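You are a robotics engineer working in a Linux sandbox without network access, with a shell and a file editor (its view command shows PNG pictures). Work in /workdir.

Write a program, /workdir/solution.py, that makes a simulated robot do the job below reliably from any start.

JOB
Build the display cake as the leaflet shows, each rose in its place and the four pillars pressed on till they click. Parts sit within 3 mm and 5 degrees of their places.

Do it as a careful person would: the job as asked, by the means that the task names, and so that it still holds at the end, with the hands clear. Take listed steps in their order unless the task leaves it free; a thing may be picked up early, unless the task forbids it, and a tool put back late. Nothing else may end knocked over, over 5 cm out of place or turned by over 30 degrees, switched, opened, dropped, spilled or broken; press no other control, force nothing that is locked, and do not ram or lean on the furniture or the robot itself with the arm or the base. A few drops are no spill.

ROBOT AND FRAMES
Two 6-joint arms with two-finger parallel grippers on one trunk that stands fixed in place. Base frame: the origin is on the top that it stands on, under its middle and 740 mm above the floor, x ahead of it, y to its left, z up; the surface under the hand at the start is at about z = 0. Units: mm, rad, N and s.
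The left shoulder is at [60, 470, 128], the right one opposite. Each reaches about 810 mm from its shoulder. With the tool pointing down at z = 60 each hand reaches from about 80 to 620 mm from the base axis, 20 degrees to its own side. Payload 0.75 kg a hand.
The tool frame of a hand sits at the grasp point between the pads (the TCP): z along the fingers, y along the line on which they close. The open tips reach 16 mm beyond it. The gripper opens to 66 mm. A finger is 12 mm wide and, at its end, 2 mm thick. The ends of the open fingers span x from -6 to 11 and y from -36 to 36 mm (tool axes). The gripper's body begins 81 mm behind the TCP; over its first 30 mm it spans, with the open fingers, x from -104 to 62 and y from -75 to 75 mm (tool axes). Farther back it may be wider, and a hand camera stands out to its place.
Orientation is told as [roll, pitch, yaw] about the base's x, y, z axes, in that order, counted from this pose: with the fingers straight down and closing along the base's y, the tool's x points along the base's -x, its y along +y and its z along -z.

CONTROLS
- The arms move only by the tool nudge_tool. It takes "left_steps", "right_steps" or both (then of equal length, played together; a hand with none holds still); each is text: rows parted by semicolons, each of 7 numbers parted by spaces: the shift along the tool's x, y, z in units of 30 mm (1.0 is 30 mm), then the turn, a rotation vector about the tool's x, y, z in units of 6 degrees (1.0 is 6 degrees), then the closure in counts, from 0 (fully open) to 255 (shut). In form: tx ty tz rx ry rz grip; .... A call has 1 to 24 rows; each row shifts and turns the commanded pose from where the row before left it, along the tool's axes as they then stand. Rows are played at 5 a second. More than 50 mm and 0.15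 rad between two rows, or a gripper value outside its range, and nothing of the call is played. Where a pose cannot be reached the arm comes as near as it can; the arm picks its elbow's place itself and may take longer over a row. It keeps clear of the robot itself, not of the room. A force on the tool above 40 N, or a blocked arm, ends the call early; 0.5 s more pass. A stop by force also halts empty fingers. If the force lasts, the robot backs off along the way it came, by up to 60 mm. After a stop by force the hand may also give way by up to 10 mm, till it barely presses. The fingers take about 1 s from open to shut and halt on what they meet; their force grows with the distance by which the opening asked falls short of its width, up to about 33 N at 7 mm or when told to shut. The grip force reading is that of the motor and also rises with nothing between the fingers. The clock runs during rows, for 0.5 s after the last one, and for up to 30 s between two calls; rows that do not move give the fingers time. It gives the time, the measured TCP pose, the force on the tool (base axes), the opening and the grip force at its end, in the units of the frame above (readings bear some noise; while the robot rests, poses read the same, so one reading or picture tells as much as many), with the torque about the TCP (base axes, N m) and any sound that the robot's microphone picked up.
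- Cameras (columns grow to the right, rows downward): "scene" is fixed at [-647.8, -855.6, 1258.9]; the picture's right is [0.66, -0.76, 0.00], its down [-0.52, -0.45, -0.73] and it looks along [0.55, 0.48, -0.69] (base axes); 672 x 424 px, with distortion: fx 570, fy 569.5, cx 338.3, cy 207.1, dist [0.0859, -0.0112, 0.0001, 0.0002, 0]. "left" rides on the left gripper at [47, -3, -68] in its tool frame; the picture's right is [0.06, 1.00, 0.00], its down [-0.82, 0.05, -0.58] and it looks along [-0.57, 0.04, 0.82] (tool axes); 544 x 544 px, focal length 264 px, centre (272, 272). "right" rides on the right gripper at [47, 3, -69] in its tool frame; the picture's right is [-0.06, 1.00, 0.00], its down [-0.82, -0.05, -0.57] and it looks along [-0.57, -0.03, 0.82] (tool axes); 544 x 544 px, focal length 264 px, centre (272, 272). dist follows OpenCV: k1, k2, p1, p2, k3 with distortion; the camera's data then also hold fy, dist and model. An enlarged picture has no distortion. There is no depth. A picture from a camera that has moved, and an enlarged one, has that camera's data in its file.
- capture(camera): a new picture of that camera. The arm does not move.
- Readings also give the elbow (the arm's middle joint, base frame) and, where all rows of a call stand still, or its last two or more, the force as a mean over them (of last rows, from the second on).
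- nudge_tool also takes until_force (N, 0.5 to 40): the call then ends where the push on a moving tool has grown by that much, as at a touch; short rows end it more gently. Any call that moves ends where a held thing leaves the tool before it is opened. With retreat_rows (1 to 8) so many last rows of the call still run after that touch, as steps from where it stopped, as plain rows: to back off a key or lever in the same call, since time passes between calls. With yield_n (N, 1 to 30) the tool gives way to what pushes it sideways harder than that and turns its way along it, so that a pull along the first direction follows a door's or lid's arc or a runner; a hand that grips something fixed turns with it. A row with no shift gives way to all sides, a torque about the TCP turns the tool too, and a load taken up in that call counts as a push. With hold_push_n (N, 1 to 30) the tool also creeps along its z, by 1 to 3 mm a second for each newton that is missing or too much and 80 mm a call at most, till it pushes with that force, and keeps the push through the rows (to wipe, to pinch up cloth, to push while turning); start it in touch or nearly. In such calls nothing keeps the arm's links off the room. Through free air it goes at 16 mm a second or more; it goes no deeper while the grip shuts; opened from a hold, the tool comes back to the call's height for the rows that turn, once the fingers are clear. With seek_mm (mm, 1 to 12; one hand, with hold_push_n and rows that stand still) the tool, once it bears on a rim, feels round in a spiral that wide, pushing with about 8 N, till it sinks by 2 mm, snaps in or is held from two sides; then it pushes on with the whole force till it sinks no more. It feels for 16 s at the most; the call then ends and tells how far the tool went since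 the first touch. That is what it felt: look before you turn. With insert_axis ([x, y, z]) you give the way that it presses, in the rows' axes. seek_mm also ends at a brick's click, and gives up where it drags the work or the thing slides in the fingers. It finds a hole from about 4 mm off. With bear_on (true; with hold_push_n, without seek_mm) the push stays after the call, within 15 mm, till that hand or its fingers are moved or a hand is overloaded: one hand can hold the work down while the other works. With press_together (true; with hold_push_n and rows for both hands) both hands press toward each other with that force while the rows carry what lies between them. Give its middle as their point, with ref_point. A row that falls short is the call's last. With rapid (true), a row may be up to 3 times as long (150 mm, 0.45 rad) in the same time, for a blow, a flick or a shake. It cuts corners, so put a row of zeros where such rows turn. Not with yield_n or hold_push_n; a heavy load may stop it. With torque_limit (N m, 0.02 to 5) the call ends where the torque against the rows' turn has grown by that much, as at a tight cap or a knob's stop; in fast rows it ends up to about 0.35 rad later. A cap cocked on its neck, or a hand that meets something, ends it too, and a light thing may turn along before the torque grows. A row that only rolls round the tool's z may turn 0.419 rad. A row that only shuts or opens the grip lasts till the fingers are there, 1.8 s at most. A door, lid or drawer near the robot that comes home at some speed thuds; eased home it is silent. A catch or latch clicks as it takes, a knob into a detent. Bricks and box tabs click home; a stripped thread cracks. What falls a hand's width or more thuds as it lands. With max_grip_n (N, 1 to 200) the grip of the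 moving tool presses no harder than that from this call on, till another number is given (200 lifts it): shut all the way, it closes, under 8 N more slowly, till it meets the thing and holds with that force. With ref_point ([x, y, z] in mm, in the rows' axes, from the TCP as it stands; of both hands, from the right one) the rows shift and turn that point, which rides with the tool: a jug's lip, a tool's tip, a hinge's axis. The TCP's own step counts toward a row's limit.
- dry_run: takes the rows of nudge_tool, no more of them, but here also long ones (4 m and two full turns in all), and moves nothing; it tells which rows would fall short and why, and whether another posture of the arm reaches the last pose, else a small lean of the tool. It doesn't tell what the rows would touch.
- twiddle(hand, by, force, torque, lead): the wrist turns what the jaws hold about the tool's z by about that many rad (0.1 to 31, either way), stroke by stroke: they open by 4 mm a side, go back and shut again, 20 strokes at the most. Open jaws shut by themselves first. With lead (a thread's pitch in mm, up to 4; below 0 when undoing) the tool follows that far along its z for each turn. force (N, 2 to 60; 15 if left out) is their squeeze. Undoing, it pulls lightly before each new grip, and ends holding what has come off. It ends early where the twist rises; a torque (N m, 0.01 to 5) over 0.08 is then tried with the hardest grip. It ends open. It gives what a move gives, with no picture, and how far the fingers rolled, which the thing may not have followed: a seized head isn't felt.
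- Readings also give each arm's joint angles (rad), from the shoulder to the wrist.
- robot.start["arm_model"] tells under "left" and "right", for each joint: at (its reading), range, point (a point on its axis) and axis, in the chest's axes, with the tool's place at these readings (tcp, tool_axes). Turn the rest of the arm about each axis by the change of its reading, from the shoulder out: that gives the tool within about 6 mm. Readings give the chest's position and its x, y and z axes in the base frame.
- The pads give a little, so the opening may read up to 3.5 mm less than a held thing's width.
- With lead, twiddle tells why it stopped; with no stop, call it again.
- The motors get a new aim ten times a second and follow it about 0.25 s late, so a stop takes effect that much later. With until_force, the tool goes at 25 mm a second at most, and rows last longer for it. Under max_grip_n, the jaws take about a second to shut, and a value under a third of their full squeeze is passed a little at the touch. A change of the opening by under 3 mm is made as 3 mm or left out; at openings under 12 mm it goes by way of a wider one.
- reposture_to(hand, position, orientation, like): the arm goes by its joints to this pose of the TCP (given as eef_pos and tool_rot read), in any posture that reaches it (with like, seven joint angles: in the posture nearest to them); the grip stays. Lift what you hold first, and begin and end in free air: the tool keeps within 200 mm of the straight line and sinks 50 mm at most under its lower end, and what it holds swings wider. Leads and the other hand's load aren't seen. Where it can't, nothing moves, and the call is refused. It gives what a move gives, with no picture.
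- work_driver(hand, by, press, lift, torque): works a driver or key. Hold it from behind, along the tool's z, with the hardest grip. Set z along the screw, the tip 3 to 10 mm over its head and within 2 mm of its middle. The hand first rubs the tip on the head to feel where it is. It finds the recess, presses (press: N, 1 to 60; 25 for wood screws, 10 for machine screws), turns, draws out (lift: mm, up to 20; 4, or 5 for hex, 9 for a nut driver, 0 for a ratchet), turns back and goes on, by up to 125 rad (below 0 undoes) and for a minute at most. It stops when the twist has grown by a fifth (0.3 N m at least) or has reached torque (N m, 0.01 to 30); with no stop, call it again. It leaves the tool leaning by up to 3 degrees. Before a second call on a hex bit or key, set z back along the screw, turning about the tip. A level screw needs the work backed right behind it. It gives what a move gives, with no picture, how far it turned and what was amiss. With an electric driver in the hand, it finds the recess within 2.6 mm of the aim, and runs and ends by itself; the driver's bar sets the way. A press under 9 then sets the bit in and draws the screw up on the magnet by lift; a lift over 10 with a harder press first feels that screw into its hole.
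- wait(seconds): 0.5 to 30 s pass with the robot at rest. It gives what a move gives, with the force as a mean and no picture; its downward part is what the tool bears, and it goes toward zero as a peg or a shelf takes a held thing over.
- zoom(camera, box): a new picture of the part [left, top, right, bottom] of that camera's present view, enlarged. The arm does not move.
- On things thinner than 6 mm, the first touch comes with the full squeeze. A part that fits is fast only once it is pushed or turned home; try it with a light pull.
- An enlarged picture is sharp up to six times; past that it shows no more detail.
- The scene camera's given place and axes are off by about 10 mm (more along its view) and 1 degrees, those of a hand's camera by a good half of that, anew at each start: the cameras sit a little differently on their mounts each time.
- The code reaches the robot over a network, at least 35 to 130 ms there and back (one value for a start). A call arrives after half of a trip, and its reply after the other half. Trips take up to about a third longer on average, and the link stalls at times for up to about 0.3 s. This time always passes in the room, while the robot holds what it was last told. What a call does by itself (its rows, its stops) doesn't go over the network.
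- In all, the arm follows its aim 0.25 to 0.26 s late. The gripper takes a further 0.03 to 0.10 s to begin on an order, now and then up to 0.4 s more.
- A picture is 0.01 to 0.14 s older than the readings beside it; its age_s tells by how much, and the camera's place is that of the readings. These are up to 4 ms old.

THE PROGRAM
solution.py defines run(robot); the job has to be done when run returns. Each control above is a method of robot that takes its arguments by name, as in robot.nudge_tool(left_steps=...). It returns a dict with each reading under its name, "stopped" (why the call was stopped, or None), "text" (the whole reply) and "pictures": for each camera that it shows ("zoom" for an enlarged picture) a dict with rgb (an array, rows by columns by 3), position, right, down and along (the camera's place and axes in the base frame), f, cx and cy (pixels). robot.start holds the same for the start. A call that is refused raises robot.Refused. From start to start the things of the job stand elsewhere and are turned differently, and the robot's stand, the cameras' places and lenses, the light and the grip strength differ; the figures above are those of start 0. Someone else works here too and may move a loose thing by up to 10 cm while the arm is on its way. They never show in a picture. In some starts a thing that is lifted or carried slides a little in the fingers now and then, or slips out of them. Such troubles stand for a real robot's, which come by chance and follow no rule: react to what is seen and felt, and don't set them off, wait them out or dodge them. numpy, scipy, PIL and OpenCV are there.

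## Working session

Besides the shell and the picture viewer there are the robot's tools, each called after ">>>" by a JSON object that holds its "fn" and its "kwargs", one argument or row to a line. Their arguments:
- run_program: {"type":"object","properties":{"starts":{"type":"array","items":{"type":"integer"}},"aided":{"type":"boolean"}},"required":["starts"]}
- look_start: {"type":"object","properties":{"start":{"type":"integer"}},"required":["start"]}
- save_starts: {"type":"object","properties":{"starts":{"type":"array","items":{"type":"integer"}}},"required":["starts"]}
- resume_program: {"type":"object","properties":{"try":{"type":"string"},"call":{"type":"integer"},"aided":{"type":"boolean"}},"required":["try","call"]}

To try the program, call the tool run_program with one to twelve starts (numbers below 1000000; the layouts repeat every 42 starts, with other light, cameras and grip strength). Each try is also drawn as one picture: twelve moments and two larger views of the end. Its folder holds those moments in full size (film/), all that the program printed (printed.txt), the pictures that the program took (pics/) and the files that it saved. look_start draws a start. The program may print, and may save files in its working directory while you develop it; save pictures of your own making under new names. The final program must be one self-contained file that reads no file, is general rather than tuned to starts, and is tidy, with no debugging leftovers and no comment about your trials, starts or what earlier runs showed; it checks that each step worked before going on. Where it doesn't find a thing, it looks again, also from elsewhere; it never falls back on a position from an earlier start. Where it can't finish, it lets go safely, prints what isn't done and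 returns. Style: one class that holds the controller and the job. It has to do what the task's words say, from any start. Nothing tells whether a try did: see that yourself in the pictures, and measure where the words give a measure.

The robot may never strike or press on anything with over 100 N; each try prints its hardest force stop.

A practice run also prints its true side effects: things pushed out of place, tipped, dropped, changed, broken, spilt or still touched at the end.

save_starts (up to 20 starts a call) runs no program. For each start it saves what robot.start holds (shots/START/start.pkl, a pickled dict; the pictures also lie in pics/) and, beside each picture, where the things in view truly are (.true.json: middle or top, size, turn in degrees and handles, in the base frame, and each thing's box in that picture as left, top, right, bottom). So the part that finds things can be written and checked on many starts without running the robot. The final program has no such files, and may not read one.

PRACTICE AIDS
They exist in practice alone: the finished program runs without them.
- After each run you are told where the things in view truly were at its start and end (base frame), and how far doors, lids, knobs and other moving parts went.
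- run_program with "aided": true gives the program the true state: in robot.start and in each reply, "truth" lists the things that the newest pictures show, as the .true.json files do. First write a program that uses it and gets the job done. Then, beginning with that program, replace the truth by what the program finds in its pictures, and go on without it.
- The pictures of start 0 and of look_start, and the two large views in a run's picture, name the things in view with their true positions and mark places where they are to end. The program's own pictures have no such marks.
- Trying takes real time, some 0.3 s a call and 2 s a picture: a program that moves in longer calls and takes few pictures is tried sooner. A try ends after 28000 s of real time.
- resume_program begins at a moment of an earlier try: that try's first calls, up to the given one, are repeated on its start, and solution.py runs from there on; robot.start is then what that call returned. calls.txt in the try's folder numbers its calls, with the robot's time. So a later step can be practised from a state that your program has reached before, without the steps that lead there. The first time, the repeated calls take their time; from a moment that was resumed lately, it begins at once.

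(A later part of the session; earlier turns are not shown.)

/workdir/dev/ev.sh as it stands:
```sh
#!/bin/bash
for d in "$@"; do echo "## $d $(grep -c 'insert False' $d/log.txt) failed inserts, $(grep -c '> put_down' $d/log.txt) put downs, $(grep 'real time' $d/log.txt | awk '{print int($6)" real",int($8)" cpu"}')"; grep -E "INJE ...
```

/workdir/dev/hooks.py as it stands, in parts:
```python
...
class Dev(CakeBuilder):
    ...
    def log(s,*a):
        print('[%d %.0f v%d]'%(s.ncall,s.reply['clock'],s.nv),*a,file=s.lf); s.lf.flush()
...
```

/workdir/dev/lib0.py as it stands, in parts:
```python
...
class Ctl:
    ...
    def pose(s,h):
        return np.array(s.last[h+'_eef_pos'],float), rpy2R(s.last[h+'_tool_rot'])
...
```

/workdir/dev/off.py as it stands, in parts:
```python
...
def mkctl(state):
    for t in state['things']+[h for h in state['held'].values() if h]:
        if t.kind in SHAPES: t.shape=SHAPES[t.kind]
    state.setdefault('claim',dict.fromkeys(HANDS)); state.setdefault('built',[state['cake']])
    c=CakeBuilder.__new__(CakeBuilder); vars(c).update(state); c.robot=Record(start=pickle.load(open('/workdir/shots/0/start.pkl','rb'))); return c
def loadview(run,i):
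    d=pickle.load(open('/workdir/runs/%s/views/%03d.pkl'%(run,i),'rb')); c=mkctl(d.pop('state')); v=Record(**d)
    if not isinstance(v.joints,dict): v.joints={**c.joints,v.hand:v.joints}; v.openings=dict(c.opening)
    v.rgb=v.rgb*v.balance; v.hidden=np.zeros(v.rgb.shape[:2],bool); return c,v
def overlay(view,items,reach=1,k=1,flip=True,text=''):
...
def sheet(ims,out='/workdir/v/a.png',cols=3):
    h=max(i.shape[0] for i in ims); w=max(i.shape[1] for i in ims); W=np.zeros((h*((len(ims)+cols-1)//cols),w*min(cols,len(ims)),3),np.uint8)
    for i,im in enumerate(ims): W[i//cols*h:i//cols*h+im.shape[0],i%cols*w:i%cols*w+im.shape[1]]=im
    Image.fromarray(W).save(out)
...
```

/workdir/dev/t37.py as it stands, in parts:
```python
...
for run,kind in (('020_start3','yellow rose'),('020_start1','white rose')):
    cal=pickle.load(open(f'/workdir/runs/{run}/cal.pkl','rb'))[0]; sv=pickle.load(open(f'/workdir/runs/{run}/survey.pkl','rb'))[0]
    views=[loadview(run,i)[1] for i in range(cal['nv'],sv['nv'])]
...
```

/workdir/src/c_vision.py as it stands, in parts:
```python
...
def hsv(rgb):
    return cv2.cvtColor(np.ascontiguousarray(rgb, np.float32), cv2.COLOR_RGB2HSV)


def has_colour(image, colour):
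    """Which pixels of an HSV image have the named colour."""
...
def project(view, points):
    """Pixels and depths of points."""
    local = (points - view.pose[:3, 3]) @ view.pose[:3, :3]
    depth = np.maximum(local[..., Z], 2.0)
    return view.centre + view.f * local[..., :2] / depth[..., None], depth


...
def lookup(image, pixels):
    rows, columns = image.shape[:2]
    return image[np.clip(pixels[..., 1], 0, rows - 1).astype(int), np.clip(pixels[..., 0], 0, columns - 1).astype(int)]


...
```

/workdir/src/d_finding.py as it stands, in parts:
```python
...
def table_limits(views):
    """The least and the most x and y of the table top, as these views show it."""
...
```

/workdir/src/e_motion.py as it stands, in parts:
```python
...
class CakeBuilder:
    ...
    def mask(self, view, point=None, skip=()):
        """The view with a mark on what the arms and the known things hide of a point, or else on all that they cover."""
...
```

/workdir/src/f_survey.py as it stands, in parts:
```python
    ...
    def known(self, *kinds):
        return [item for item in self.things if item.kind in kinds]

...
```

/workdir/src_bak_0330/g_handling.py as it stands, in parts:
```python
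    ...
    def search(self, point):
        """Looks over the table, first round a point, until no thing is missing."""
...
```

>>> {"fn": "run_program", "kwargs": {
  "starts": [54,55,56,57,58,59,60,61,84,91,92,93]
}}

```text
start 54: the program ran to its end; ended at 1244 s after 977 calls; force stops 0; side effects: none; picture: runs/028_start54/film.png
truly, at the start (base frame, mm): bottom tier middle [350.0, 50.0, 49.0], turned -90.0 degrees; red paste rose middle [341.0, 466.0, 22.0], turned -3.0 degrees; pink paste rose middle [502.0, 430.0, 18.0], turned 167.0 degrees; yellow paste rose middle [509.0, 113.0, 18.0], turned 57.0 degrees; white paste rose middle [506.0, 357.0, 18.0], turned -122.0 degrees; upper plate middle [419.0, -175.0, 17.0], turned -87.0 degrees; top tier middle [466.0, 262.0, 24.0], turned -82.0 degrees; heart topper middle [428.0, 472.0, 31.0], turned -42.0 degrees; cake pillar middle [343.0, -390.0, 11.0], turned -109.0 degrees; cake pillar middle [415.0, -299.0, 11.0], turned 156.0 degrees; cake pillar middle [238.0, -220.0, 11.0], turned -150.0 degrees; cake pillar middle [234.0, -345.0, 11.0], turned -43.0 degrees; flower block middle [320.0, 325.0, 12.0], turned -90.0 degrees; display cake leaflet middle [619.0, -144.0, 133.0], turned -92.0 degrees
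truly, at the end (base frame, mm): bottom tier middle [348.0, 46.0, 49.0], turned -90.0 degrees; red paste rose middle [349.0, 45.0, 92.0], turned 149.0 degrees; pink paste rose middle [281.0, 100.0, 84.0], turned 71.0 degrees; yellow paste rose middle [261.0, 47.0, 84.0], turned -52.0 degrees; white paste rose middle [280.0, -8.0, 84.0], turned 112.0 degrees; upper plate middle [348.0, 46.0, 170.0], turned -90.0 degrees; top tier middle [349.0, 47.0, 189.0], turned -107.0 degrees; heart topper middle [348.0, 46.0, 232.0], turned 90.0 degrees; cake pillar middle [384.0, 10.0, 124.0], turned -62.0 degrees; cake pillar middle [312.0, 82.0, 124.0], turned -78.0 degrees; cake pillar middle [312.0, 10.0, 124.0], turned -69.0 degrees; flower block middle [320.0, 325.0, 12.0], turned -90.0 degrees; display cake leaflet middle [619.0, -144.0, 133.0], turned -92.0 degrees
The cake is built.

start 55: the program ran to its end; ended at 1290 s after 1003 calls; force stops 0; side effects: none; picture: runs/028_start55/film.png
truly, at the start (base frame, mm): bottom tier middle [314.0, -62.0, 49.0], turned -85.0 degrees; red paste rose middle [472.0, 266.0, 18.0], turned 84.0 degrees; pink paste rose middle [209.0, 141.0, 18.0], turned 0.0 degrees; yellow paste rose middle [138.0, 298.0, 18.0], turned 103.0 degrees; white paste rose middle [190.0, 228.0, 18.0], turned 97.0 degrees; upper plate middle [401.0, -471.0, 17.0], turned -148.0 degrees; top tier middle [566.0, 129.0, 24.0], turned 20.0 degrees; heart topper middle [520.0, 283.0, 31.0], turned -105.0 degrees; cake pillar middle [120.0, -339.0, 11.0], turned 148.0 degrees; cake pillar middle [284.0, -295.0, 11.0], turned -83.0 degrees; cake pillar middle [229.0, -437.0, 11.0], turned 28.0 degrees; flower block middle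 [320.0, 225.0, 12.0], turned -90.0 degrees; display cake leaflet middle [631.0, -290.0, 133.0], turned -90.0 degrees
truly, at the end (base frame, mm): bottom tier middle [313.0, -66.0, 49.0], turned -85.0 degrees; red paste rose middle [313.0, -66.0, 92.0], turned 4.0 degrees; pink paste rose middle [240.0, -18.0, 84.0], turned 73.0 degrees; yellow paste rose middle [226.0, -73.0, 84.0], turned -70.0 degrees; white paste rose middle [249.0, -125.0, 84.0], turned 106.0 degrees; upper plate middle [312.0, -66.0, 170.0], turned -85.0 degrees; top tier middle [312.0, -66.0, 189.0], turned -3.0 degrees; heart topper middle [312.0, -65.0, 232.0], turned -86.0 degrees; cake pillar middle [280.0, -104.0, 124.0], turned -121.0 degrees; cake pillar middle [274.0, -33.0, 124.0], turned -56.0 degrees; cake pillar middle [351.0, -99.0, 124.0], turned -37.0 degrees; cake pillar middle [345.0, -27.0, 124.0], turned -98.0 degrees; flower block middle [320.0, 225.0, 12.0], turned -90.0 degrees; display cake leaflet middle [631.0, -290.0, 133.0], turned -90.0 degrees
The cake is built.

start 56: the program ran to its end; ended at 1223 s after 963 calls; force stops 0; side effects: none; picture: runs/028_start56/film.png
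truly, at the start (base frame, mm): bottom tier middle [350.0, -50.0, 49.0], turned -90.0 degrees; red paste rose middle [445.0, 320.0, 18.0], turned 160.0 degrees; pink paste rose middle [149.0, 222.0, 18.0], turned -153.0 degrees; yellow paste rose middle [373.0, 389.0, 18.0], turned -71.0 degrees; white paste rose middle [172.0, 137.0, 18.0], turned -16.0 degrees; upper plate middle [381.0, -261.0, 17.0], turned -89.0 degrees; top tier middle [515.0, 174.0, 24.0], turned -175.0 degrees; heart topper middle [516.0, 283.0, 31.0], turned 39.0 degrees; cake pillar middle [205.0, -342.0, 11.0], turned -73.0 degrees; cake pillar middle [271.0, -381.0, 11.0], turned 87.0 degrees; cake pillar middle [415.0, -472.0, 11.0], turned 173.0 degrees; cake pillar middle [434.0, -378.0, 11.0], turned 26.0 degrees; flower block middle [320.0, 225.0, 12.0], turned -90.0 degrees; display cake leaflet middle [631.0, -291.0, 133.0], turned -91.0 degrees
truly, at the end (base frame, mm): bottom tier middle [349.0, -52.0, 49.0], turned -90.0 degrees; red paste rose middle [349.0, -52.0, 92.0], turned 90.0 degrees; pink paste rose middle [280.0, 2.0, 84.0], turned -65.0 degrees; yellow paste rose middle [262.0, -51.0, 84.0], turned -66.0 degrees; white paste rose middle [281.0, -105.0, 84.0], turned -110.0 degrees; upper plate middle [349.0, -51.0, 170.0], turned -90.0 degrees; top tier middle [349.0, -51.0, 189.0], turned -178.0 degrees; heart topper middle [348.0, -50.0, 232.0], turned -90.0 degrees; cake pillar middle [313.0, -16.0, 124.0], turned -58.0 degrees; cake pillar middle [385.0, -88.0, 124.0], turned -88.0 degrees; cake pillar middle [313.0, -88.0, 124.0], turned -73.0 degrees; flower block middle [320.0, 225.0, 12.0], turned -90.0 degrees; display cake leaflet middle [631.0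, -291.0, 133.0], turned -91.0 degrees
The cake is built.

start 57: the program ran to its end; ended at 2088 s after 797 calls; force stops 0; side effects: none; picture: runs/028_start57/film.png
truly, at the start (base frame, mm): bottom tier middle [250.0, 50.0, 49.0], turned -90.0 degrees; red paste rose middle [476.0, 250.0, 18.0], turned -100.0 degrees; pink paste rose middle [299.0, 409.0, 18.0], turned -32.0 degrees; yellow paste rose middle [524.0, 270.0, 18.0], turned -77.0 degrees; white paste rose middle [324.0, 484.0, 18.0], turned 75.0 degrees; upper plate middle [307.0, -191.0, 17.0], turned -123.0 degrees; top tier middle [322.0, 247.0, 24.0], turned -89.0 degrees; heart topper middle [85.0, 312.0, 31.0], turned 48.0 degrees; cake pillar middle [99.0, -256.0, 11.0], turned 118.0 degrees; cake pillar middle [340.0, -394.0, 11.0], turned 36.0 degrees; cake pillar middle [33.0, -144.0, 11.0], turned -161.0 degrees; cake pillar middle [201.0, -393.0, 11.0], turned -82.0 degrees; flower block middle [220.0, 325.0, 12.0], turned -90.0 degrees; display cake leaflet middle [516.0, -244.0, 133.0], turned -91.0 degrees
truly, at the end (base frame, mm): bottom tier middle [250.0, 50.0, 49.0], turned -90.0 degrees; red paste rose middle [476.0, 250.0, 18.0], turned -100.0 degrees; pink paste rose middle [299.0, 409.0, 18.0], turned -32.0 degrees; yellow paste rose middle [524.0, 270.0, 18.0], turned -77.0 degrees; white paste rose middle [324.0, 484.0, 18.0], turned 75.0 degrees; upper plate middle [307.0, -191.0, 17.0], turned -123.0 degrees; top tier middle [322.0, 247.0, 24.0], turned -89.0 degrees; heart topper middle [85.0, 312.0, 31.0], turned 48.0 degrees; cake pillar middle [99.0, -256.0, 11.0], turned 118.0 degrees; cake pillar middle [340.0, -394.0,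 11.0], turned 36.0 degrees; cake pillar middle [33.0, -144.0, 11.0], turned -161.0 degrees; cake pillar middle [201.0, -393.0, 11.0], turned -82.0 degrees; display cake leaflet middle [516.0, -244.0, 133.0], turned -91.0 degrees; flower block middle [220.0, 325.0, 12.0], turned -90.0 degrees
Not done: fitting the red rose, and the steps after it.

start 58: the program ran to its end; ended at 1436 s after 1064 calls; force stops 0; side effects: none; picture: runs/028_start58/film.png
truly, at the start (base frame, mm): bottom tier middle [350.0, -50.0, 49.0], turned -90.0 degrees; red paste rose middle [391.0, 210.0, 18.0], turned -115.0 degrees; pink paste rose middle [542.0, -9.0, 18.0], turned 62.0 degrees; yellow paste rose middle [318.0, 414.0, 18.0], turned -54.0 degrees; white paste rose middle [110.0, 109.0, 18.0], turned -141.0 degrees; upper plate middle [425.0, -265.0, 17.0], turned -90.0 degrees; top tier middle [537.0, 215.0, 24.0], turned 60.0 degrees; heart topper middle [156.0, 248.0, 31.0], turned 96.0 degrees; cake pillar middle [125.0, -272.0, 11.0], turned -162.0 degrees; cake pillar middle [276.0, -385.0, 11.0], turned 145.0 degrees; cake pillar middle [440.0, -378.0, 11.0], turned 106.0 degrees; cake pillar middle [138.0, -156.0, 11.0], turned 131.0 degrees; flower block middle [320.0, 225.0, 12.0], turned -90.0 degrees
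truly, at the end (base frame, mm): bottom tier middle [349.0, -53.0, 49.0], turned -90.0 degrees; red paste rose middle [348.0, -54.0, 92.0], turned 37.0 degrees; pink paste rose middle [280.0, 1.0, 84.0], turned 64.0 degrees; yellow paste rose middle [262.0, -53.0, 84.0], turned 145.0 degrees; white paste rose middle [280.0, -107.0, 84.0], turned 102.0 degrees; upper plate middle [349.0, -53.0, 170.0], turned -90.0 degrees; top tier middle [348.0, -53.0, 189.0], turned 30.0 degrees; heart topper middle [348.0, -54.0, 232.0], turned 90.0 degrees; cake pillar middle [312.0, -89.0, 124.0], turned -86.0 degrees; cake pillar middle [313.0, -17.0, 124.0], turned -58.0 degrees; cake pillar middle [384.0, -90.0, 124.0], turned -67.0 degrees; display cake leaflet middle [614.0, -332.0, 133.0], turned -89.0 degrees; flower block middle [320.0, 225.0, 12.0], turned -90.0 degrees
The cake is built.

start 59: the program ran to its end; ended at 1371 s after 1052 calls; force stops 0; side effects: none; picture: runs/028_start59/film.png
truly, at the start (base frame, mm): bottom tier middle [338.0, -53.0, 49.0], turned -90.0 degrees; red paste rose middle [463.0, 293.0, 18.0], turned -22.0 degrees; pink paste rose middle [145.0, 292.0, 18.0], turned -24.0 degrees; yellow paste rose middle [541.0, 36.0, 18.0], turned 37.0 degrees; white paste rose middle [441.0, 235.0, 18.0], turned -129.0 degrees; upper plate middle [404.0, -273.0, 17.0], turned -173.0 degrees; top tier middle [435.0, 140.0, 24.0], turned -90.0 degrees; heart topper middle [289.0, 446.0, 31.0], turned 126.0 degrees; cake pillar middle [141.0, -296.0, 11.0], turned 169.0 degrees; cake pillar middle [172.0, -144.0, 11.0], turned -75.0 degrees; cake pillar middle [280.0, -383.0, 11.0], turned 100.0 degrees; cake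 pillar middle [345.0, -514.0, 11.0], turned -80.0 degrees; flower block middle [320.0, 225.0, 12.0], turned -90.0 degrees; display cake leaflet middle [609.0, -357.0, 133.0], turned -89.0 degrees
truly, at the end (base frame, mm): bottom tier middle [336.0, -56.0, 49.0], turned -91.0 degrees; red paste rose middle [336.0, -56.0, 92.0], turned -2.0 degrees; pink paste rose middle [269.0, -2.0, 84.0], turned 81.0 degrees; yellow paste rose middle [250.0, -55.0, 84.0], turned 41.0 degrees; white paste rose middle [267.0, -109.0, 84.0], turned 165.0 degrees; upper plate middle [336.0, -56.0, 170.0], turned 179.0 degrees; top tier middle [335.0, -56.0, 189.0], turned -120.0 degrees; heart topper middle [335.0, -55.0, 232.0], turned -92.0 degrees; cake pillar middle [300.0, -92.0, 124.0], turned -83.0 degrees; cake pillar middle [301.0, -20.0, 124.0], turned -72.0 degrees; flower block middle [320.0, 225.0, 12.0], turned -90.0 degrees; display cake leaflet middle [609.0, -357.0, 133.0], turned -89.0 degrees
The cake is built.

start 60: the program ran to its end; ended at 1231 s after 990 calls; force stops 0; side effects: none; picture: runs/028_start60/film.png
truly, at the start (base frame, mm): bottom tier middle [350.0, -50.0, 49.0], turned -90.0 degrees; red paste rose middle [258.0, 380.0, 18.0], turned 140.0 degrees; pink paste rose middle [139.0, 273.0, 18.0], turned -155.0 degrees; yellow paste rose middle [402.0, 234.0, 18.0], turned -7.0 degrees; white paste rose middle [413.0, 298.0, 18.0], turned -84.0 degrees; upper plate middle [425.0, -265.0, 17.0], turned -90.0 degrees; top tier middle [496.0, 144.0, 24.0], turned -92.0 degrees; heart topper middle [98.0, 54.0, 31.0], turned -31.0 degrees; cake pillar middle [401.0, -477.0, 11.0], turned -26.0 degrees;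 cake pillar middle [299.0, -230.0, 11.0], turned 138.0 degrees; cake pillar middle [434.0, -378.0, 11.0], turned -76.0 degrees; cake pillar middle [192.0, -224.0, 11.0], turned -179.0 degrees; flower block middle [320.0, 225.0, 12.0], turned -90.0 degrees; display cake leaflet middle [620.0, -247.0, 133.0], turned -89.0 degrees
truly, at the end (base frame, mm): bottom tier middle [347.0, -56.0, 49.0], turned -91.0 degrees; red paste rose middle [347.0, -56.0, 92.0], turned 137.0 degrees; pink paste rose middle [280.0, -1.0, 84.0], turned -59.0 degrees; yellow paste rose middle [260.0, -55.0, 84.0], turned -86.0 degrees; white paste rose middle [278.0, -108.0, 84.0], turned 162.0 degrees; upper plate middle [347.0, -57.0, 170.0], turned -91.0 degrees; top tier middle [346.0, -58.0, 189.0], turned -122.0 degrees; heart topper middle [347.0, -58.0, 232.0], turned -90.0 degrees; cake pillar middle [311.0, -92.0, 124.0], turned -124.0 degrees; cake pillar middle [311.0, -20.0, 124.0], turned -73.0 degrees; cake pillar middle [382.0, -92.0, 124.0], turned -121.0 degrees; flower block middle [320.0, 225.0, 12.0], turned -90.0 degrees; display cake leaflet middle [620.0, -247.0, 133.0], turned -89.0 degrees
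The cake is built.

start 61: the program ran to its end; ended at 1088 s after 865 calls; force stops 0; side effects: none; picture: runs/028_start61/film.png
truly, at the start (base frame, mm): bottom tier middle [350.0, -50.0, 49.0], turned -90.0 degrees; red paste rose middle [421.0, 186.0, 18.0], turned -162.0 degrees; pink paste rose middle [179.0, 263.0, 18.0], turned -84.0 degrees; yellow paste rose middle [497.0, 210.0, 18.0], turned 175.0 degrees; white paste rose middle [452.0, 270.0, 18.0], turned -59.0 degrees; upper plate middle [424.0, -275.0, 17.0], turned -84.0 degrees; top tier middle [575.0, 58.0, 24.0], turned -69.0 degrees; heart topper middle [218.0, 190.0, 31.0], turned -21.0 degrees; cake pillar middle [240.0, -481.0, 11.0], turned 113.0 degrees; cake pillar middle [262.0, -228.0, 11.0], turned -157.0 degrees; cake pillar middle [262.0, -366.0, 11.0], turned 152.0 degrees; cake pillar middle [403.0, -490.0, 11.0], turned -95.0 degrees; flower block middle [320.0, 225.0, 12.0], turned -90.0 degrees; display cake leaflet middle [624.0, -290.0, 133.0], turned -90.0 degrees
truly, at the end (base frame, mm): bottom tier middle [348.0, -53.0, 49.0], turned -90.0 degrees; red paste rose middle [349.0, -53.0, 92.0], turned 46.0 degrees; pink paste rose middle [280.0, 0.0, 84.0], turned 3.0 degrees; yellow paste rose middle [262.0, -52.0, 84.0], turned 106.0 degrees; white paste rose middle [280.0, -107.0, 84.0], turned -169.0 degrees; upper plate middle [348.0, -53.0, 170.0], turned -90.0 degrees; top tier middle [348.0, -53.0, 189.0], turned -68.0 degrees; heart topper middle [349.0, -52.0, 232.0], turned 90.0 degrees; cake pillar middle [312.0, -89.0, 124.0], turned -122.0 degrees; cake pillar middle [313.0, -17.0, 124.0], turned -65.0 degrees; cake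 pillar middle [384.0, -89.0, 124.0], turned -44.0 degrees; flower block middle [320.0, 225.0, 12.0], turned -90.0 degrees; display cake leaflet middle [624.0, -290.0, 133.0], turned -90.0 degrees
The cake is built.

start 84: the program ran to its end; ended at 1274 s after 943 calls; force stops 0; side effects: none; picture: runs/028_start84/film.png
truly, at the start (base frame, mm): bottom tier middle [300.0, 0.0, 49.0], turned -90.0 degrees; red paste rose middle [493.0, 217.0, 18.0], turned -178.0 degrees; pink paste rose middle [93.0, 335.0, 18.0], turned 123.0 degrees; yellow paste rose middle [392.0, 319.0, 18.0], turned 120.0 degrees; white paste rose middle [113.0, 167.0, 18.0], turned 11.0 degrees; upper plate middle [375.0, -215.0, 17.0], turned -90.0 degrees; top tier middle [381.0, 208.0, 24.0], turned -85.0 degrees; heart topper middle [441.0, 396.0, 31.0], turned -65.0 degrees; cake pillar middle [118.0, -69.0, 11.0], turned 83.0 degrees; cake pillar middle [356.0, -330.0, 11.0], turned -90.0 degrees; cake pillar middle [240.0, -383.0, 11.0], turned 177.0 degrees; cake pillar middle [166.0, -287.0, 11.0], turned 112.0 degrees; flower block middle [270.0, 275.0, 12.0], turned -90.0 degrees; display cake leaflet middle [558.0, -250.0, 133.0], turned -91.0 degrees
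truly, at the end (base frame, mm): bottom tier middle [299.0, -4.0, 49.0], turned -90.0 degrees; red paste rose middle [299.0, -4.0, 92.0], turned 67.0 degrees; pink paste rose middle [230.0, 50.0, 84.0], turned -89.0 degrees; yellow paste rose middle [212.0, -3.0, 84.0], turned -44.0 degrees; white paste rose middle [231.0, -57.0, 84.0], turned 2.0 degrees; upper plate middle [299.0, -4.0, 170.0], turned -90.0 degrees; top tier middle [299.0, -4.0, 189.0], turned -104.0 degrees; heart topper middle [299.0, -4.0, 232.0], turned 90.0 degrees; cake pillar middle [335.0, -40.0, 124.0], turned -124.0 degrees; cake pillar middle [335.0, 32.0, 124.0], turned -104.0 degrees; cake pillar middle [263.0, 32.0, 124.0], turned -56.0 degrees; cake pillar middle [263.0, -40.0, 124.0], turned -110.0 degrees; flower block middle [270.0, 275.0, 12.0], turned -90.0 degrees; display cake leaflet middle [558.0, -250.0, 133.0], turned -91.0 degrees
The cake is built.

start 91: the program ran to its end; ended at 1373 s after 1007 calls; force stops 0; side effects: none; picture: runs/028_start91/film.png
truly, at the start (base frame, mm): bottom tier middle [323.0, -1.0, 49.0], turned -87.0 degrees; red paste rose middle [254.0, 246.0, 18.0], turned 24.0 degrees; pink paste rose middle [592.0, 191.0, 18.0], turned 115.0 degrees; yellow paste rose middle [519.0, 259.0, 18.0], turned 8.0 degrees; white paste rose middle [507.0, 361.0, 18.0], turned 66.0 degrees; upper plate middle [415.0, -237.0, 17.0], turned -104.0 degrees; top tier middle [422.0, 239.0, 24.0], turned 13.0 degrees; heart topper middle [508.0, 65.0, 31.0], turned -46.0 degrees; cake pillar middle [201.0, -168.0, 11.0], turned -14.0 degrees; cake pillar middle [309.0, -380.0, 11.0], turned -156.0 degrees; cake pillar middle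 [221.0, -246.0, 11.0], turned -164.0 degrees; cake pillar middle [464.0, -394.0, 11.0], turned -13.0 degrees; flower block middle [320.0, 275.0, 12.0], turned -90.0 degrees; display cake leaflet middle [624.0, -275.0, 133.0], turned -92.0 degrees
truly, at the end (base frame, mm): bottom tier middle [321.0, -5.0, 49.0], turned -87.0 degrees; red paste rose middle [321.0, -5.0, 92.0], turned 33.0 degrees; pink paste rose middle [251.0, 45.0, 84.0], turned 63.0 degrees; yellow paste rose middle [235.0, -9.0, 84.0], turned -167.0 degrees; white paste rose middle [256.0, -61.0, 84.0], turned -74.0 degrees; upper plate middle [321.0, -5.0, 170.0], turned 2.0 degrees; top tier middle [322.0, -5.0, 189.0], turned -24.0 degrees; heart topper middle [322.0, -5.0, 232.0], turned -87.0 degrees; cake pillar middle [287.0, -43.0, 124.0], turned -69.0 degrees; cake pillar middle [284.0, 29.0, 124.0], turned -74.0 degrees; cake pillar middle [359.0, -40.0, 124.0], turned -77.0 degrees; flower block middle [320.0, 275.0, 12.0], turned -90.0 degrees; display cake leaflet middle [624.0, -275.0, 133.0], turned -92.0 degrees
The cake is built.

start 92: the program ran to its end; ended at 1276 s after 990 calls; force stops 0; side effects: none; picture: runs/028_start92/film.png
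truly, at the start (base frame, mm): bottom tier middle [300.0, -50.0, 49.0], turned -90.0 degrees; red paste rose middle [478.0, 258.0, 18.0], turned 20.0 degrees; pink paste rose middle [365.0, 271.0, 18.0], turned 29.0 degrees; yellow paste rose middle [501.0, 8.0, 18.0], turned -171.0 degrees; white paste rose middle [600.0, 102.0, 18.0], turned 92.0 degrees; upper plate middle [374.0, -273.0, 17.0], turned -97.0 degrees; top tier middle [365.0, 153.0, 24.0], turned -90.0 degrees; heart topper middle [347.0, 394.0, 31.0], turned 115.0 degrees; cake pillar middle [400.0, -427.0, 11.0], turned -99.0 degrees; cake pillar middle [180.0, -363.0, 11.0], turned -79.0 degrees; cake pillar middle [166.0, -230.0, 11.0], turned 20.0 degrees; cake pillar middle [250.0, -234.0, 11.0], turned 128.0 degrees; display cake leaflet middle [575.0, -318.0, 133.0], turned -92.0 degrees; flower block middle [270.0, 225.0, 12.0], turned -90.0 degrees
truly, at the end (base frame, mm): bottom tier middle [297.0, -56.0, 49.0], turned -91.0 degrees; red paste rose middle [297.0, -56.0, 92.0], turned -30.0 degrees; pink paste rose middle [230.0, -1.0, 84.0], turned 86.0 degrees; yellow paste rose middle [210.0, -56.0, 84.0], turned -53.0 degrees; white paste rose middle [229.0, -109.0, 84.0], turned -1.0 degrees; upper plate middle [297.0, -57.0, 170.0], turned -91.0 degrees; top tier middle [297.0, -56.0, 189.0], turned -91.0 degrees; heart topper middle [296.0, -55.0, 232.0], turned -91.0 degrees; cake pillar middle [333.0, -21.0, 124.0], turned -88.0 degrees; cake pillar middle [261.0, -20.0, 124.0], turned -71.0 degrees; cake pillar middle [333.0, -93.0, 124.0], turned -46.0 degrees; cake pillar middle [261.0, -92.0, 124.0], turned -55.0 degrees; display cake leaflet middle [575.0, -318.0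, 133.0], turned -92.0 degrees; flower block middle [270.0, 225.0, 12.0], turned -90.0 degrees
The cake is built.

start 93: the program ran to its end; ended at 1297 s after 954 calls; force stops 0; side effects: none; picture: runs/028_start93/film.png
truly, at the start (base frame, mm): bottom tier middle [368.0, -62.0, 49.0], turned -92.0 degrees; red paste rose middle [266.0, 326.0, 18.0], turned -84.0 degrees; pink paste rose middle [553.0, 107.0, 18.0], turned -45.0 degrees; yellow paste rose middle [86.0, 218.0, 18.0], turned -89.0 degrees; white paste rose middle [190.0, 324.0, 18.0], turned 139.0 degrees; upper plate middle [429.0, -415.0, 17.0], turned 7.0 degrees; top tier middle [430.0, 147.0, 24.0], turned -88.0 degrees; heart topper middle [415.0, 332.0, 31.0], turned -63.0 degrees; cake pillar middle [295.0, -233.0, 11.0], turned -15.0 degrees; cake pillar middle [244.0, -325.0, 11.0], turned 16.0 degrees; cake pillar middle [211.0, -470.0, 11.0], turned 45.0 degrees; cake pillar middle [455.0, -244.0, 11.0], turned -173.0 degrees; flower block middle [328.0, 238.0, 12.0], turned -86.0 degrees; display cake leaflet middle [623.0, -262.0, 133.0], turned -88.0 degrees
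truly, at the end (base frame, mm): bottom tier middle [286.0, -30.0, 49.0], turned -89.0 degrees; red paste rose middle [286.0, -30.0, 92.0], turned 32.0 degrees; pink paste rose middle [216.0, 23.0, 84.0], turned -56.0 degrees; yellow paste rose middle [199.0, -30.0, 84.0], turned -100.0 degrees; white paste rose middle [218.0, -83.0, 84.0], turned 153.0 degrees; upper plate middle [286.0, -30.0, 170.0], turned 91.0 degrees; top tier middle [286.0, -31.0, 189.0], turned -104.0 degrees; heart topper middle [286.0, -31.0, 232.0], turned -90.0 degrees; cake pillar middle [322.0, -65.0, 124.0], turned -26.0 degrees; cake pillar middle [250.0, 6.0, 124.0], turned -74.0 degrees; cake pillar middle [322.0, 7.0, 124.0], turned -88.0 degrees; cake pillar middle [250.0, -66.0, 124.0], turned -91.0 degrees; flower block middle [328.0, 238.0, 12.0], turned -86.0 degrees; display cake leaflet middle [623.0, -262.0, 133.0], turned -88.0 degrees
The cake is built.
```

```bash
cd /workdir; dev/ev.sh $(ls -d runs/028_* | grep -v start57); cut -c1-220 runs/028_start57/log.txt | head -60
```

```text
## runs/028_start54 0 failed inserts, 4 put downs, 1200 real 113 cpu
[78 155 v23] prepare True misfit 52.21448545850684
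[153 300 v41] NOTE None ["left hand out of reach, approached as far as the arm can: row 3 (row 3: the arm would meet the robot's body; short by 5.0 mm
[153 300 v41] GIVE UP left 36.0
[847 1096 v192] pick (False, 56.1, 0.0) 
## runs/028_start55 0 failed inserts, 3 put downs, 1305 real 130 cpu
[80 152 v23] prepare True misfit 55.46103190879518
[299 446 v72] pick (False, 44.2, 0.2) 
[307 458 v74] inspect None 
## runs/028_start56 0 failed inserts, 3 put downs, 1217 real 106 cpu
[79 149 v23] prepare True misfit 55.821038215950495
[456 631 v112] not permitted right [ 208.8 -351.3   18.1] tilt 138.7 az 107 head 107.1
[458 632 v112] not permitted right [ 206.3 -343.3   19.3] tilt 148.7 az 107 head 107.1
## runs/028_start58 1 failed inserts, 4 put downs, 1377 real 144 cpu
[79 154 v23] prepare True misfit 56.11645478628999
[138 292 v39] inspect None 
[883 1207 v196] in hand False 0.96 moved [-0.  0.  0.  0.  0.  0.] open 20.2
[883 1207 v196] GIVE UP left 20.2
## runs/028_start59 2 failed inserts, 4 put downs, 1316 real 127 cpu
[78 147 v23] prepare True misfit 82.46512722796516
[886 1159 v195] GIVE UP left 36.1
[1014 1303 v223] travel failed left [328.46 -51.07 288.69]
[1014 1303 v223] travel failed left [328.46 -51.07 274.69]
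[1014 1303 v223] travel failed left [328.46 -51.07 288.69]
## runs/028_start60 0 failed inserts, 2 put downs, 1208 real 99 cpu
[12 20 v3] cake not seen left
[55 98 v15] cake not seen right
[82 151 v23] prepare True misfit 45.737572748089065
## runs/028_start61 0 failed inserts, 1 put downs, 1084 real 93 cpu
[52 93 v15] cake not seen right
[81 147 v23] prepare True misfit 52.8213439087458
[581 761 v140] not permitted right [ 239.3 -470.    17.9] tilt 138.7 az -67 head -67.2
[583 762 v140] not permitted right [ 242.6 -477.8   19. ] tilt 148.7 az -67 head -67.2
## runs/028_start84 0 failed inserts, 3 put downs, 1285 real 133 cpu
[78 158 v23] cake not seen left
[81 161 v24] prepare True misfit 55.192238262143306
## runs/028_start91 0 failed inserts, 3 put downs, 1285 real 124 cpu
[78 155 v23] prepare True misfit 67.6042490188346
[161 320 v45] NOTE None ['heard: thud']
[202 378 v52]   lost white rose [508.7 361.7  -0. ] tilt 0.2 az 161 head 3.3
[202 378 v52]   lost yellow rose [521.  258.3   0.3] tilt 0.1 az -95 head 4.1
[208 392 v54] inspect None 
## runs/028_start92 0 failed inserts, 2 put downs, 1216 real 108 cpu
[77 141 v23] prepare True misfit 75.48056055208376
[609 822 v134] pick (False, 32.7, 0.0) 
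[616 833 v136]   lost pillar [ 268.4 -263.3   12.8] tilt 91.2 az 128 head -49.1
[616 833 v136] spot_near pillar 2 3 [('[ 209.8 -215.8   21.6] tilt 84.6 az -159 head -116.4', np.float64(0.62))] 2s
[622 843 v138] spot_near pillar 2 3 [('[ 195.5 -216.4    7.1] tilt 71.9 az -155 head -156.6', np.float64(0.69)), ('[ 194.4 -217.9   10.4] tilt 74.3 az
## runs/028_start93 0 failed inserts, 1 put downs, 1233 real 150 cpu
[26 44 v7] cake not seen left
[29 48 v8] cake not seen left
[33 56 v9] cake not seen left
[77 150 v22] cake not seen right
[87 169 v25] cake not seen left
[126 244 v37] cake not seen right
[153 300 v45] prepare True misfit 88.84031269102834
[6 9 v1] cake not seen left
[9 12 v2] cake not seen left
[12 15 v3] cake not seen left
[15 19 v4] cake not seen left
[18 23 v5] cake not seen left
[21 26 v6] cake not seen left
[68 116 v20] cake not seen right
[98 175 v29] prepare True misfit 51.22398842373748
[98 175 v29] left 12 rms [0.15 0.14 0.19 1.87 1.53 0.67] off [ 0.17  0.15 -0.38 -1.52  2.07  3.1 ] cam [-3.32  1.49 -3.96] [0.05 0.39 0.19]
[98 175 v29] right 10 rms [0.16 0.17 0.12 0.92 0.72 0.35] off [ 0.98  0.03  0.13 -2.31  0.3  -1.6 ] cam [ 1.91  1.4  -4.12] [-0.07 -0.34 -0.36]
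[98 175 v29] cake [246.5  50.5   0. ] tilt 0.0 az 0 head 0.2
[98 175 v29] SAVED cal
[126 214 v37] survey False [-165. -575.  425.  415.]
[126 214 v37] SAVED survey
[142 240 v41] survey True [-165. -575.  575.  295.]
[142 240 v41]    leaflet [ 592. -243.   79.] [ 416.7 -240.8   -0.1] tilt 27.0 az -1 head -0.8
[142 240 v41]    upper plate [ 304. -189.   17.] [ 304.2 -189.4   -0. ] tilt 0.1 az 55 head 12.0
[142 240 v41]    pillar [ 199. -393.   12.] [ 193.7 -355.7   12.3] tilt 90.9 az -82 head 99.5
[142 240 v41]    pillar [ 339. -393.   12.] [ 308.5 -415.8   13.1] tilt 91.4 az 37 head -142.3
[142 240 v41]    pillar [  97. -256.   11.] [ 113.8 -289.2   11.4] tilt 90.6 az 117 head -63.1
[142 240 v41]    pillar [  30. -144.   12.] [  65.4 -131.3   12.3] tilt 90.8 az -160 head 20.1
[142 240 v41] SAVED survey
[145 250 v42] read_leaflet ['pink rose', 'yellow rose', 'white rose'] 
[145 250 v42] SAVED step1
[145 250 v42] ===== red rose
[152 260 v44] spot_near red rose 2 26 [] 33s
[160 308 v46]   found topper [198.6 237.7  24.8] tilt 108.0 az 57 head -122.6
[181 349 v50] spot_near topper 0 3 [] 0s
[181 349 v50] inspect None 
[213 412 v58] spot_near red rose 2 26 [] 36s
[225 455 v62] spot_near red rose 4 9 [] 28s
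[232 494 v64] spot_near red rose 2 26 [] 33s
[266 593 v72] spot_near red rose 2 26 [] 35s
[278 635 v76] spot_near red rose 4 9 [] 28s
[285 674 v78] spot_near red rose 2 26 [] 32s
[318 768 v86] spot_near red rose 2 26 [] 34s
[330 812 v90] spot_near red rose 4 9 [] 31s
[337 852 v92] spot_near red rose 2 26 [] 37s
[345 900 v94]   found red rose [450.2 252.3  20.6] tilt 89.8 az -25 head -21.3
[351 913 v95] NOTE None ['right hand out of reach, approached as far as the arm can: row 12 (row 12: joint 5 at its end (1 is at the shoulder); short by 5.0 mm and 0.017 rad)']
[351 913 v95] travel failed right [ 109.31 -359.61  292.08]
[368 948 v98] spot_near red rose 0 3 [] 0s
[368 948 v98] inspect None 
[371 952 v99]   found top tier [318.9 247.1  -0.2] tilt 0.7 az 131 head 9.1
[371 952 v99]   found red rose [449.4 250.1  20.7] tilt 90.3 az -9 head 172.0
[374 959 v100]   found topper [197.8 239.8  24.8] tilt 108.0 az 56 head -124.2
[391 994 v104] spot_near topper 0 3 [] 0s
[391 994 v104] inspect None 
[397 1004 v106]   found topper [233.2 244.4  24.7] tilt 107.9 az 126 head -54.2
[414 1042 v110] spot_near topper 0 3 [] 0s
[414 1042 v110] inspect None 
[435 1083 v116] spot_near red rose 0 3 [] 0s
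[435 1083 v116] inspect None 
[438 1087 v117]   found red rose [449.5 252.   20.7] tilt 90.1 az -8 head 173.0
[459 1132 v122] spot_near red rose 0 3 [] 0s
[459 1132 v122] inspect None 
[465 1143 v124]   found red rose [450.1 249.9  20.6] tilt 89.8 az -19 head -17.5
[480 1173 v128] spot_near red rose 0 3 [] 0s
[480 1173 v128] inspect None 
[508 1228 v136] spot_near red rose 2 26 [] 37s
```

```bash
cd /workdir; cat > dev/t67.py <<'E'
exec(open('/workdir/dev/off.py').read())
run=sys.argv[1]; ims=[]
for i in map(int,sys.argv[2:]):
    c,v=loadview(run,i); print(i,v.hand,v.balance,np.round(v.pose[:3,3]))
    im=np.clip(v.rgb,0,255).astype(np.uint8); t=hsv(v.rgb); m=has_colour(t,'table')&(t[...,2]<240)
    ims.append(overlay(v,[],k=380/len(v.rgb),text='%d %s'%(i,v.hand)))
sheet(ims,cols=4)
E
python dev/t67.py 028_start57 0 1 2 3 29 30 31 32 33 34 35 36
```

```text
0 left [1. 1. 1.] [262. 185. 331.]
1 left [1. 1. 1.] [266. 184. 331.]
2 left [1. 1. 1.] [254. 189. 325.]
3 left [1. 1. 1.] [185. 123. 331.]
29 left [0.95 0.99 1.06] [153. 285. 304.]
30 left [0.95 0.99 1.06] [315. 447. 343.]
31 left [0.95 0.99 1.06] [276. 453. 325.]
32 left [0.95 0.99 1.06] [323. 280. 288.]
33 right [1.01 0.98 1.01] [ 262. -249.  314.]
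34 right [1.01 0.98 1.01] [ 342. -359.  305.]
35 right [1.01 0.98 1.01] [ 250. -398.  303.]
36 right [1.01 0.98 1.01] [ 303. -248.  330.]
```

View /workdir/v/a.png

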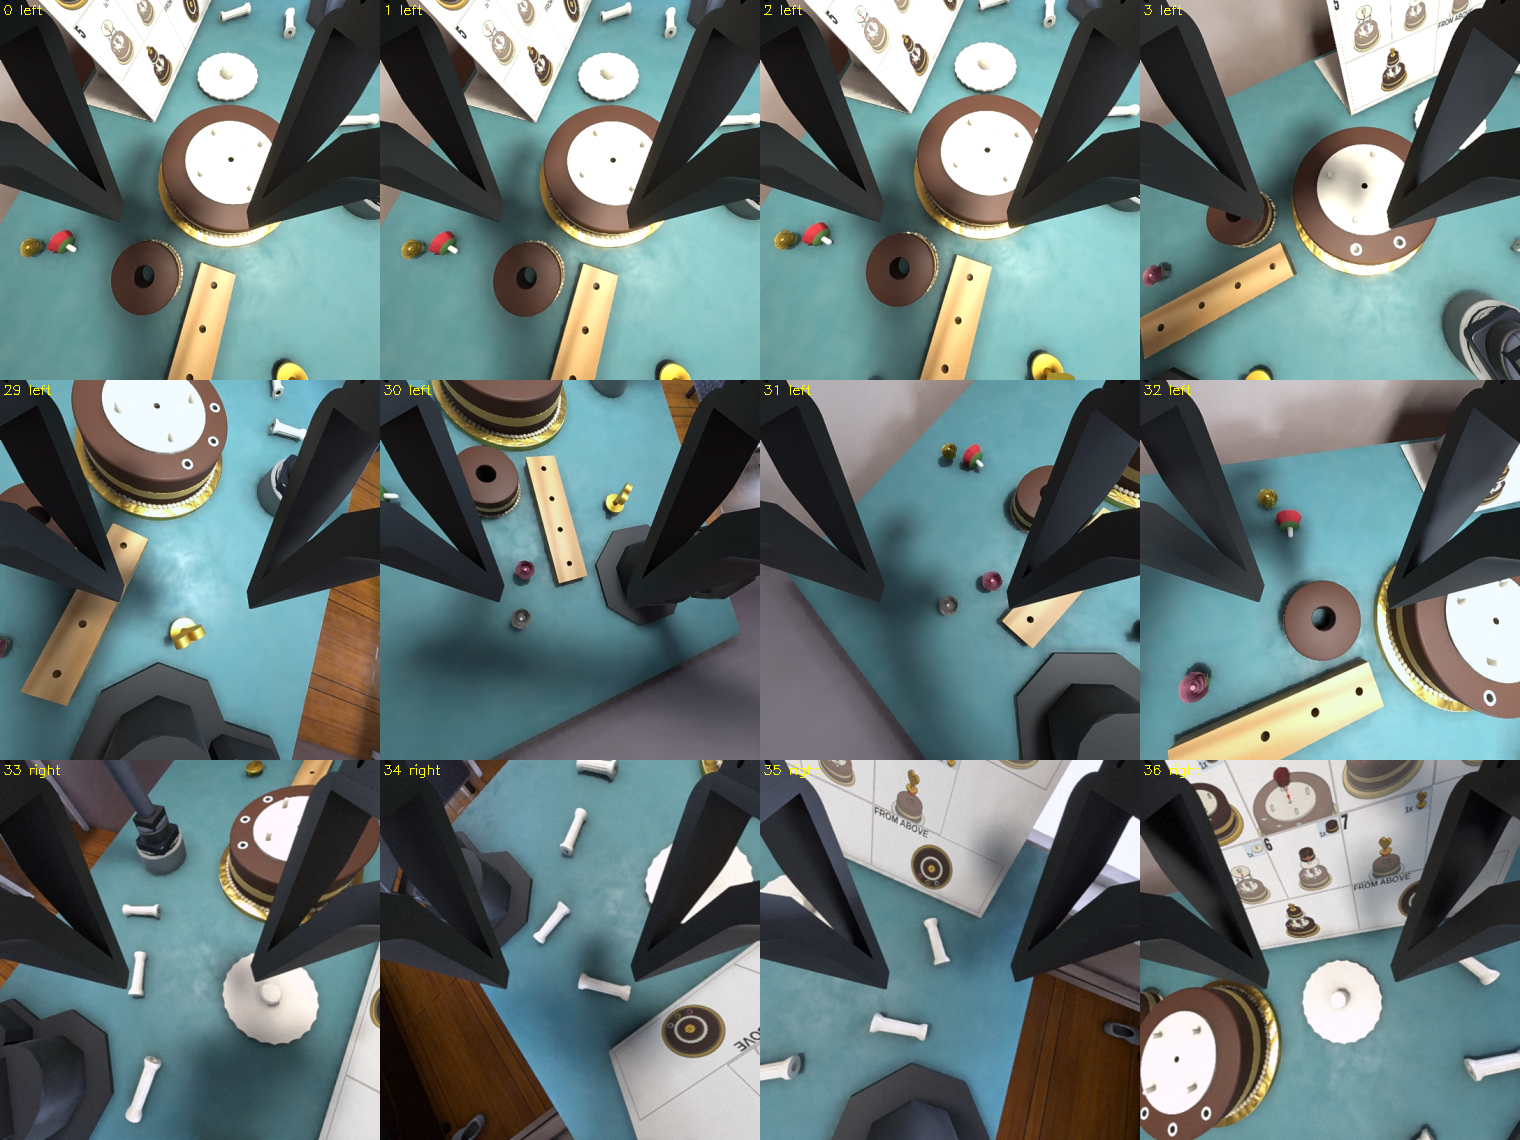

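```bash
cd /workdir; grep -h '\] survey ' runs/02[278]_*/log.txt | awk '{$1=$2=$3=""; print}' | sort | uniq -c | sort -k4 | head -50; cat > dev/t68.py <<'E'
exec(open('/workdir/dev/off.py').read())
import re
ims=[]
for run in sys.argv[1:]:
    cal=pickle.load(open(f'/workdir/runs/{run}/cal.pkl','rb'))[0]
    n=int(re.search(r' v(\d+)\] survey',open(f'/workdir/runs/{run}/log.txt').read())[1])
    c=mkctl(cal); views=[c.mask(loadview(run,i)[1],skip=c.known('unknown')) for i in range(cal['nv'],n)]
    xs = np.arange(-895, 900, 10.0)
    cells, seen, other = np.stack([*np.meshgrid(xs, xs, indexing="ij"), np.zeros((len(xs),) * 2)], -1), False, False
    for view in views:
        pixels, depth = project(view, cells)
        tones = hsv(view.rgb)
        top = ndimage.binary_opening(has_colour(tones, "table") & (tones[..., 2] < 240) & ~view.hidden, iterations=3)
        ok=(depth > 50) & (abs(pixels / len(top) - 0.5).max(-1) < 0.5)
        seen = seen | (lookup(top, pixels) & ok); other=other|(ok&~lookup(view.hidden,pixels))
    im=np.zeros(seen.shape+(3,),np.uint8); im[other]=(90,40,40); im[seen]=(60,200,200)
    lo,hi=((table_limits(views)+895)/10).astype(int); cv2.rectangle(im,(int(lo[1]),int(lo[0])),(int(hi[1]),int(hi[0])),(255,255,0),1)
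    im=np.ascontiguousarray(cv2.resize(im,None,fx=1.4,fy=1.4,interpolation=0)[::-1,::-1]); cv2.putText(im,run[-7:],(3,245),0,.45,(255,255,0),1); ims.append(im)
    print(run,table_limits(views).ravel())
sheet(ims,cols=6)
E
python dev/t68.py $(cd runs; ls -d 028_* 027_*) >/dev/null
```

```text
      3    survey True [ -55. -675. 725. 575.]
      1    survey True [ -55. -675. 735. 565.]
      1    survey True [ -55. -685. 745. 565.]
      1    survey True [ -55. -685. 745. 575.]
      2    survey True [ -65. -575. 725. 675.]
      1    survey True [ -65. -615. 725. 575.]
      3    survey True [ -65. -625. 725. 625.]
      2    survey True [ -65. -675. 715. 575.]
      7    survey True [ -65. -675. 725. 575.]
      1    survey True [ -75. -565. 735. 685.]
      1    survey True [ -75. -675. 715. 575.]
      3    survey True [-115. -625. 675. 625.]
      1    survey True [-115. -665. 675. 575.]
      1    survey True [-115. -675. 665. 575.]
      1    survey True [-115. -675. 675. 575.]
      1    survey True [-115. -675. 675. 585.]
      2    survey True [-125. -675. 665. 575.]
      1    survey False [-165. -575. 425. 415.]
      1    survey True [-165. -575. 575. 295.]
      1    survey True [-165. -575. 615. 675.]
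      2    survey True [-165. -675. 625. 575.]
```

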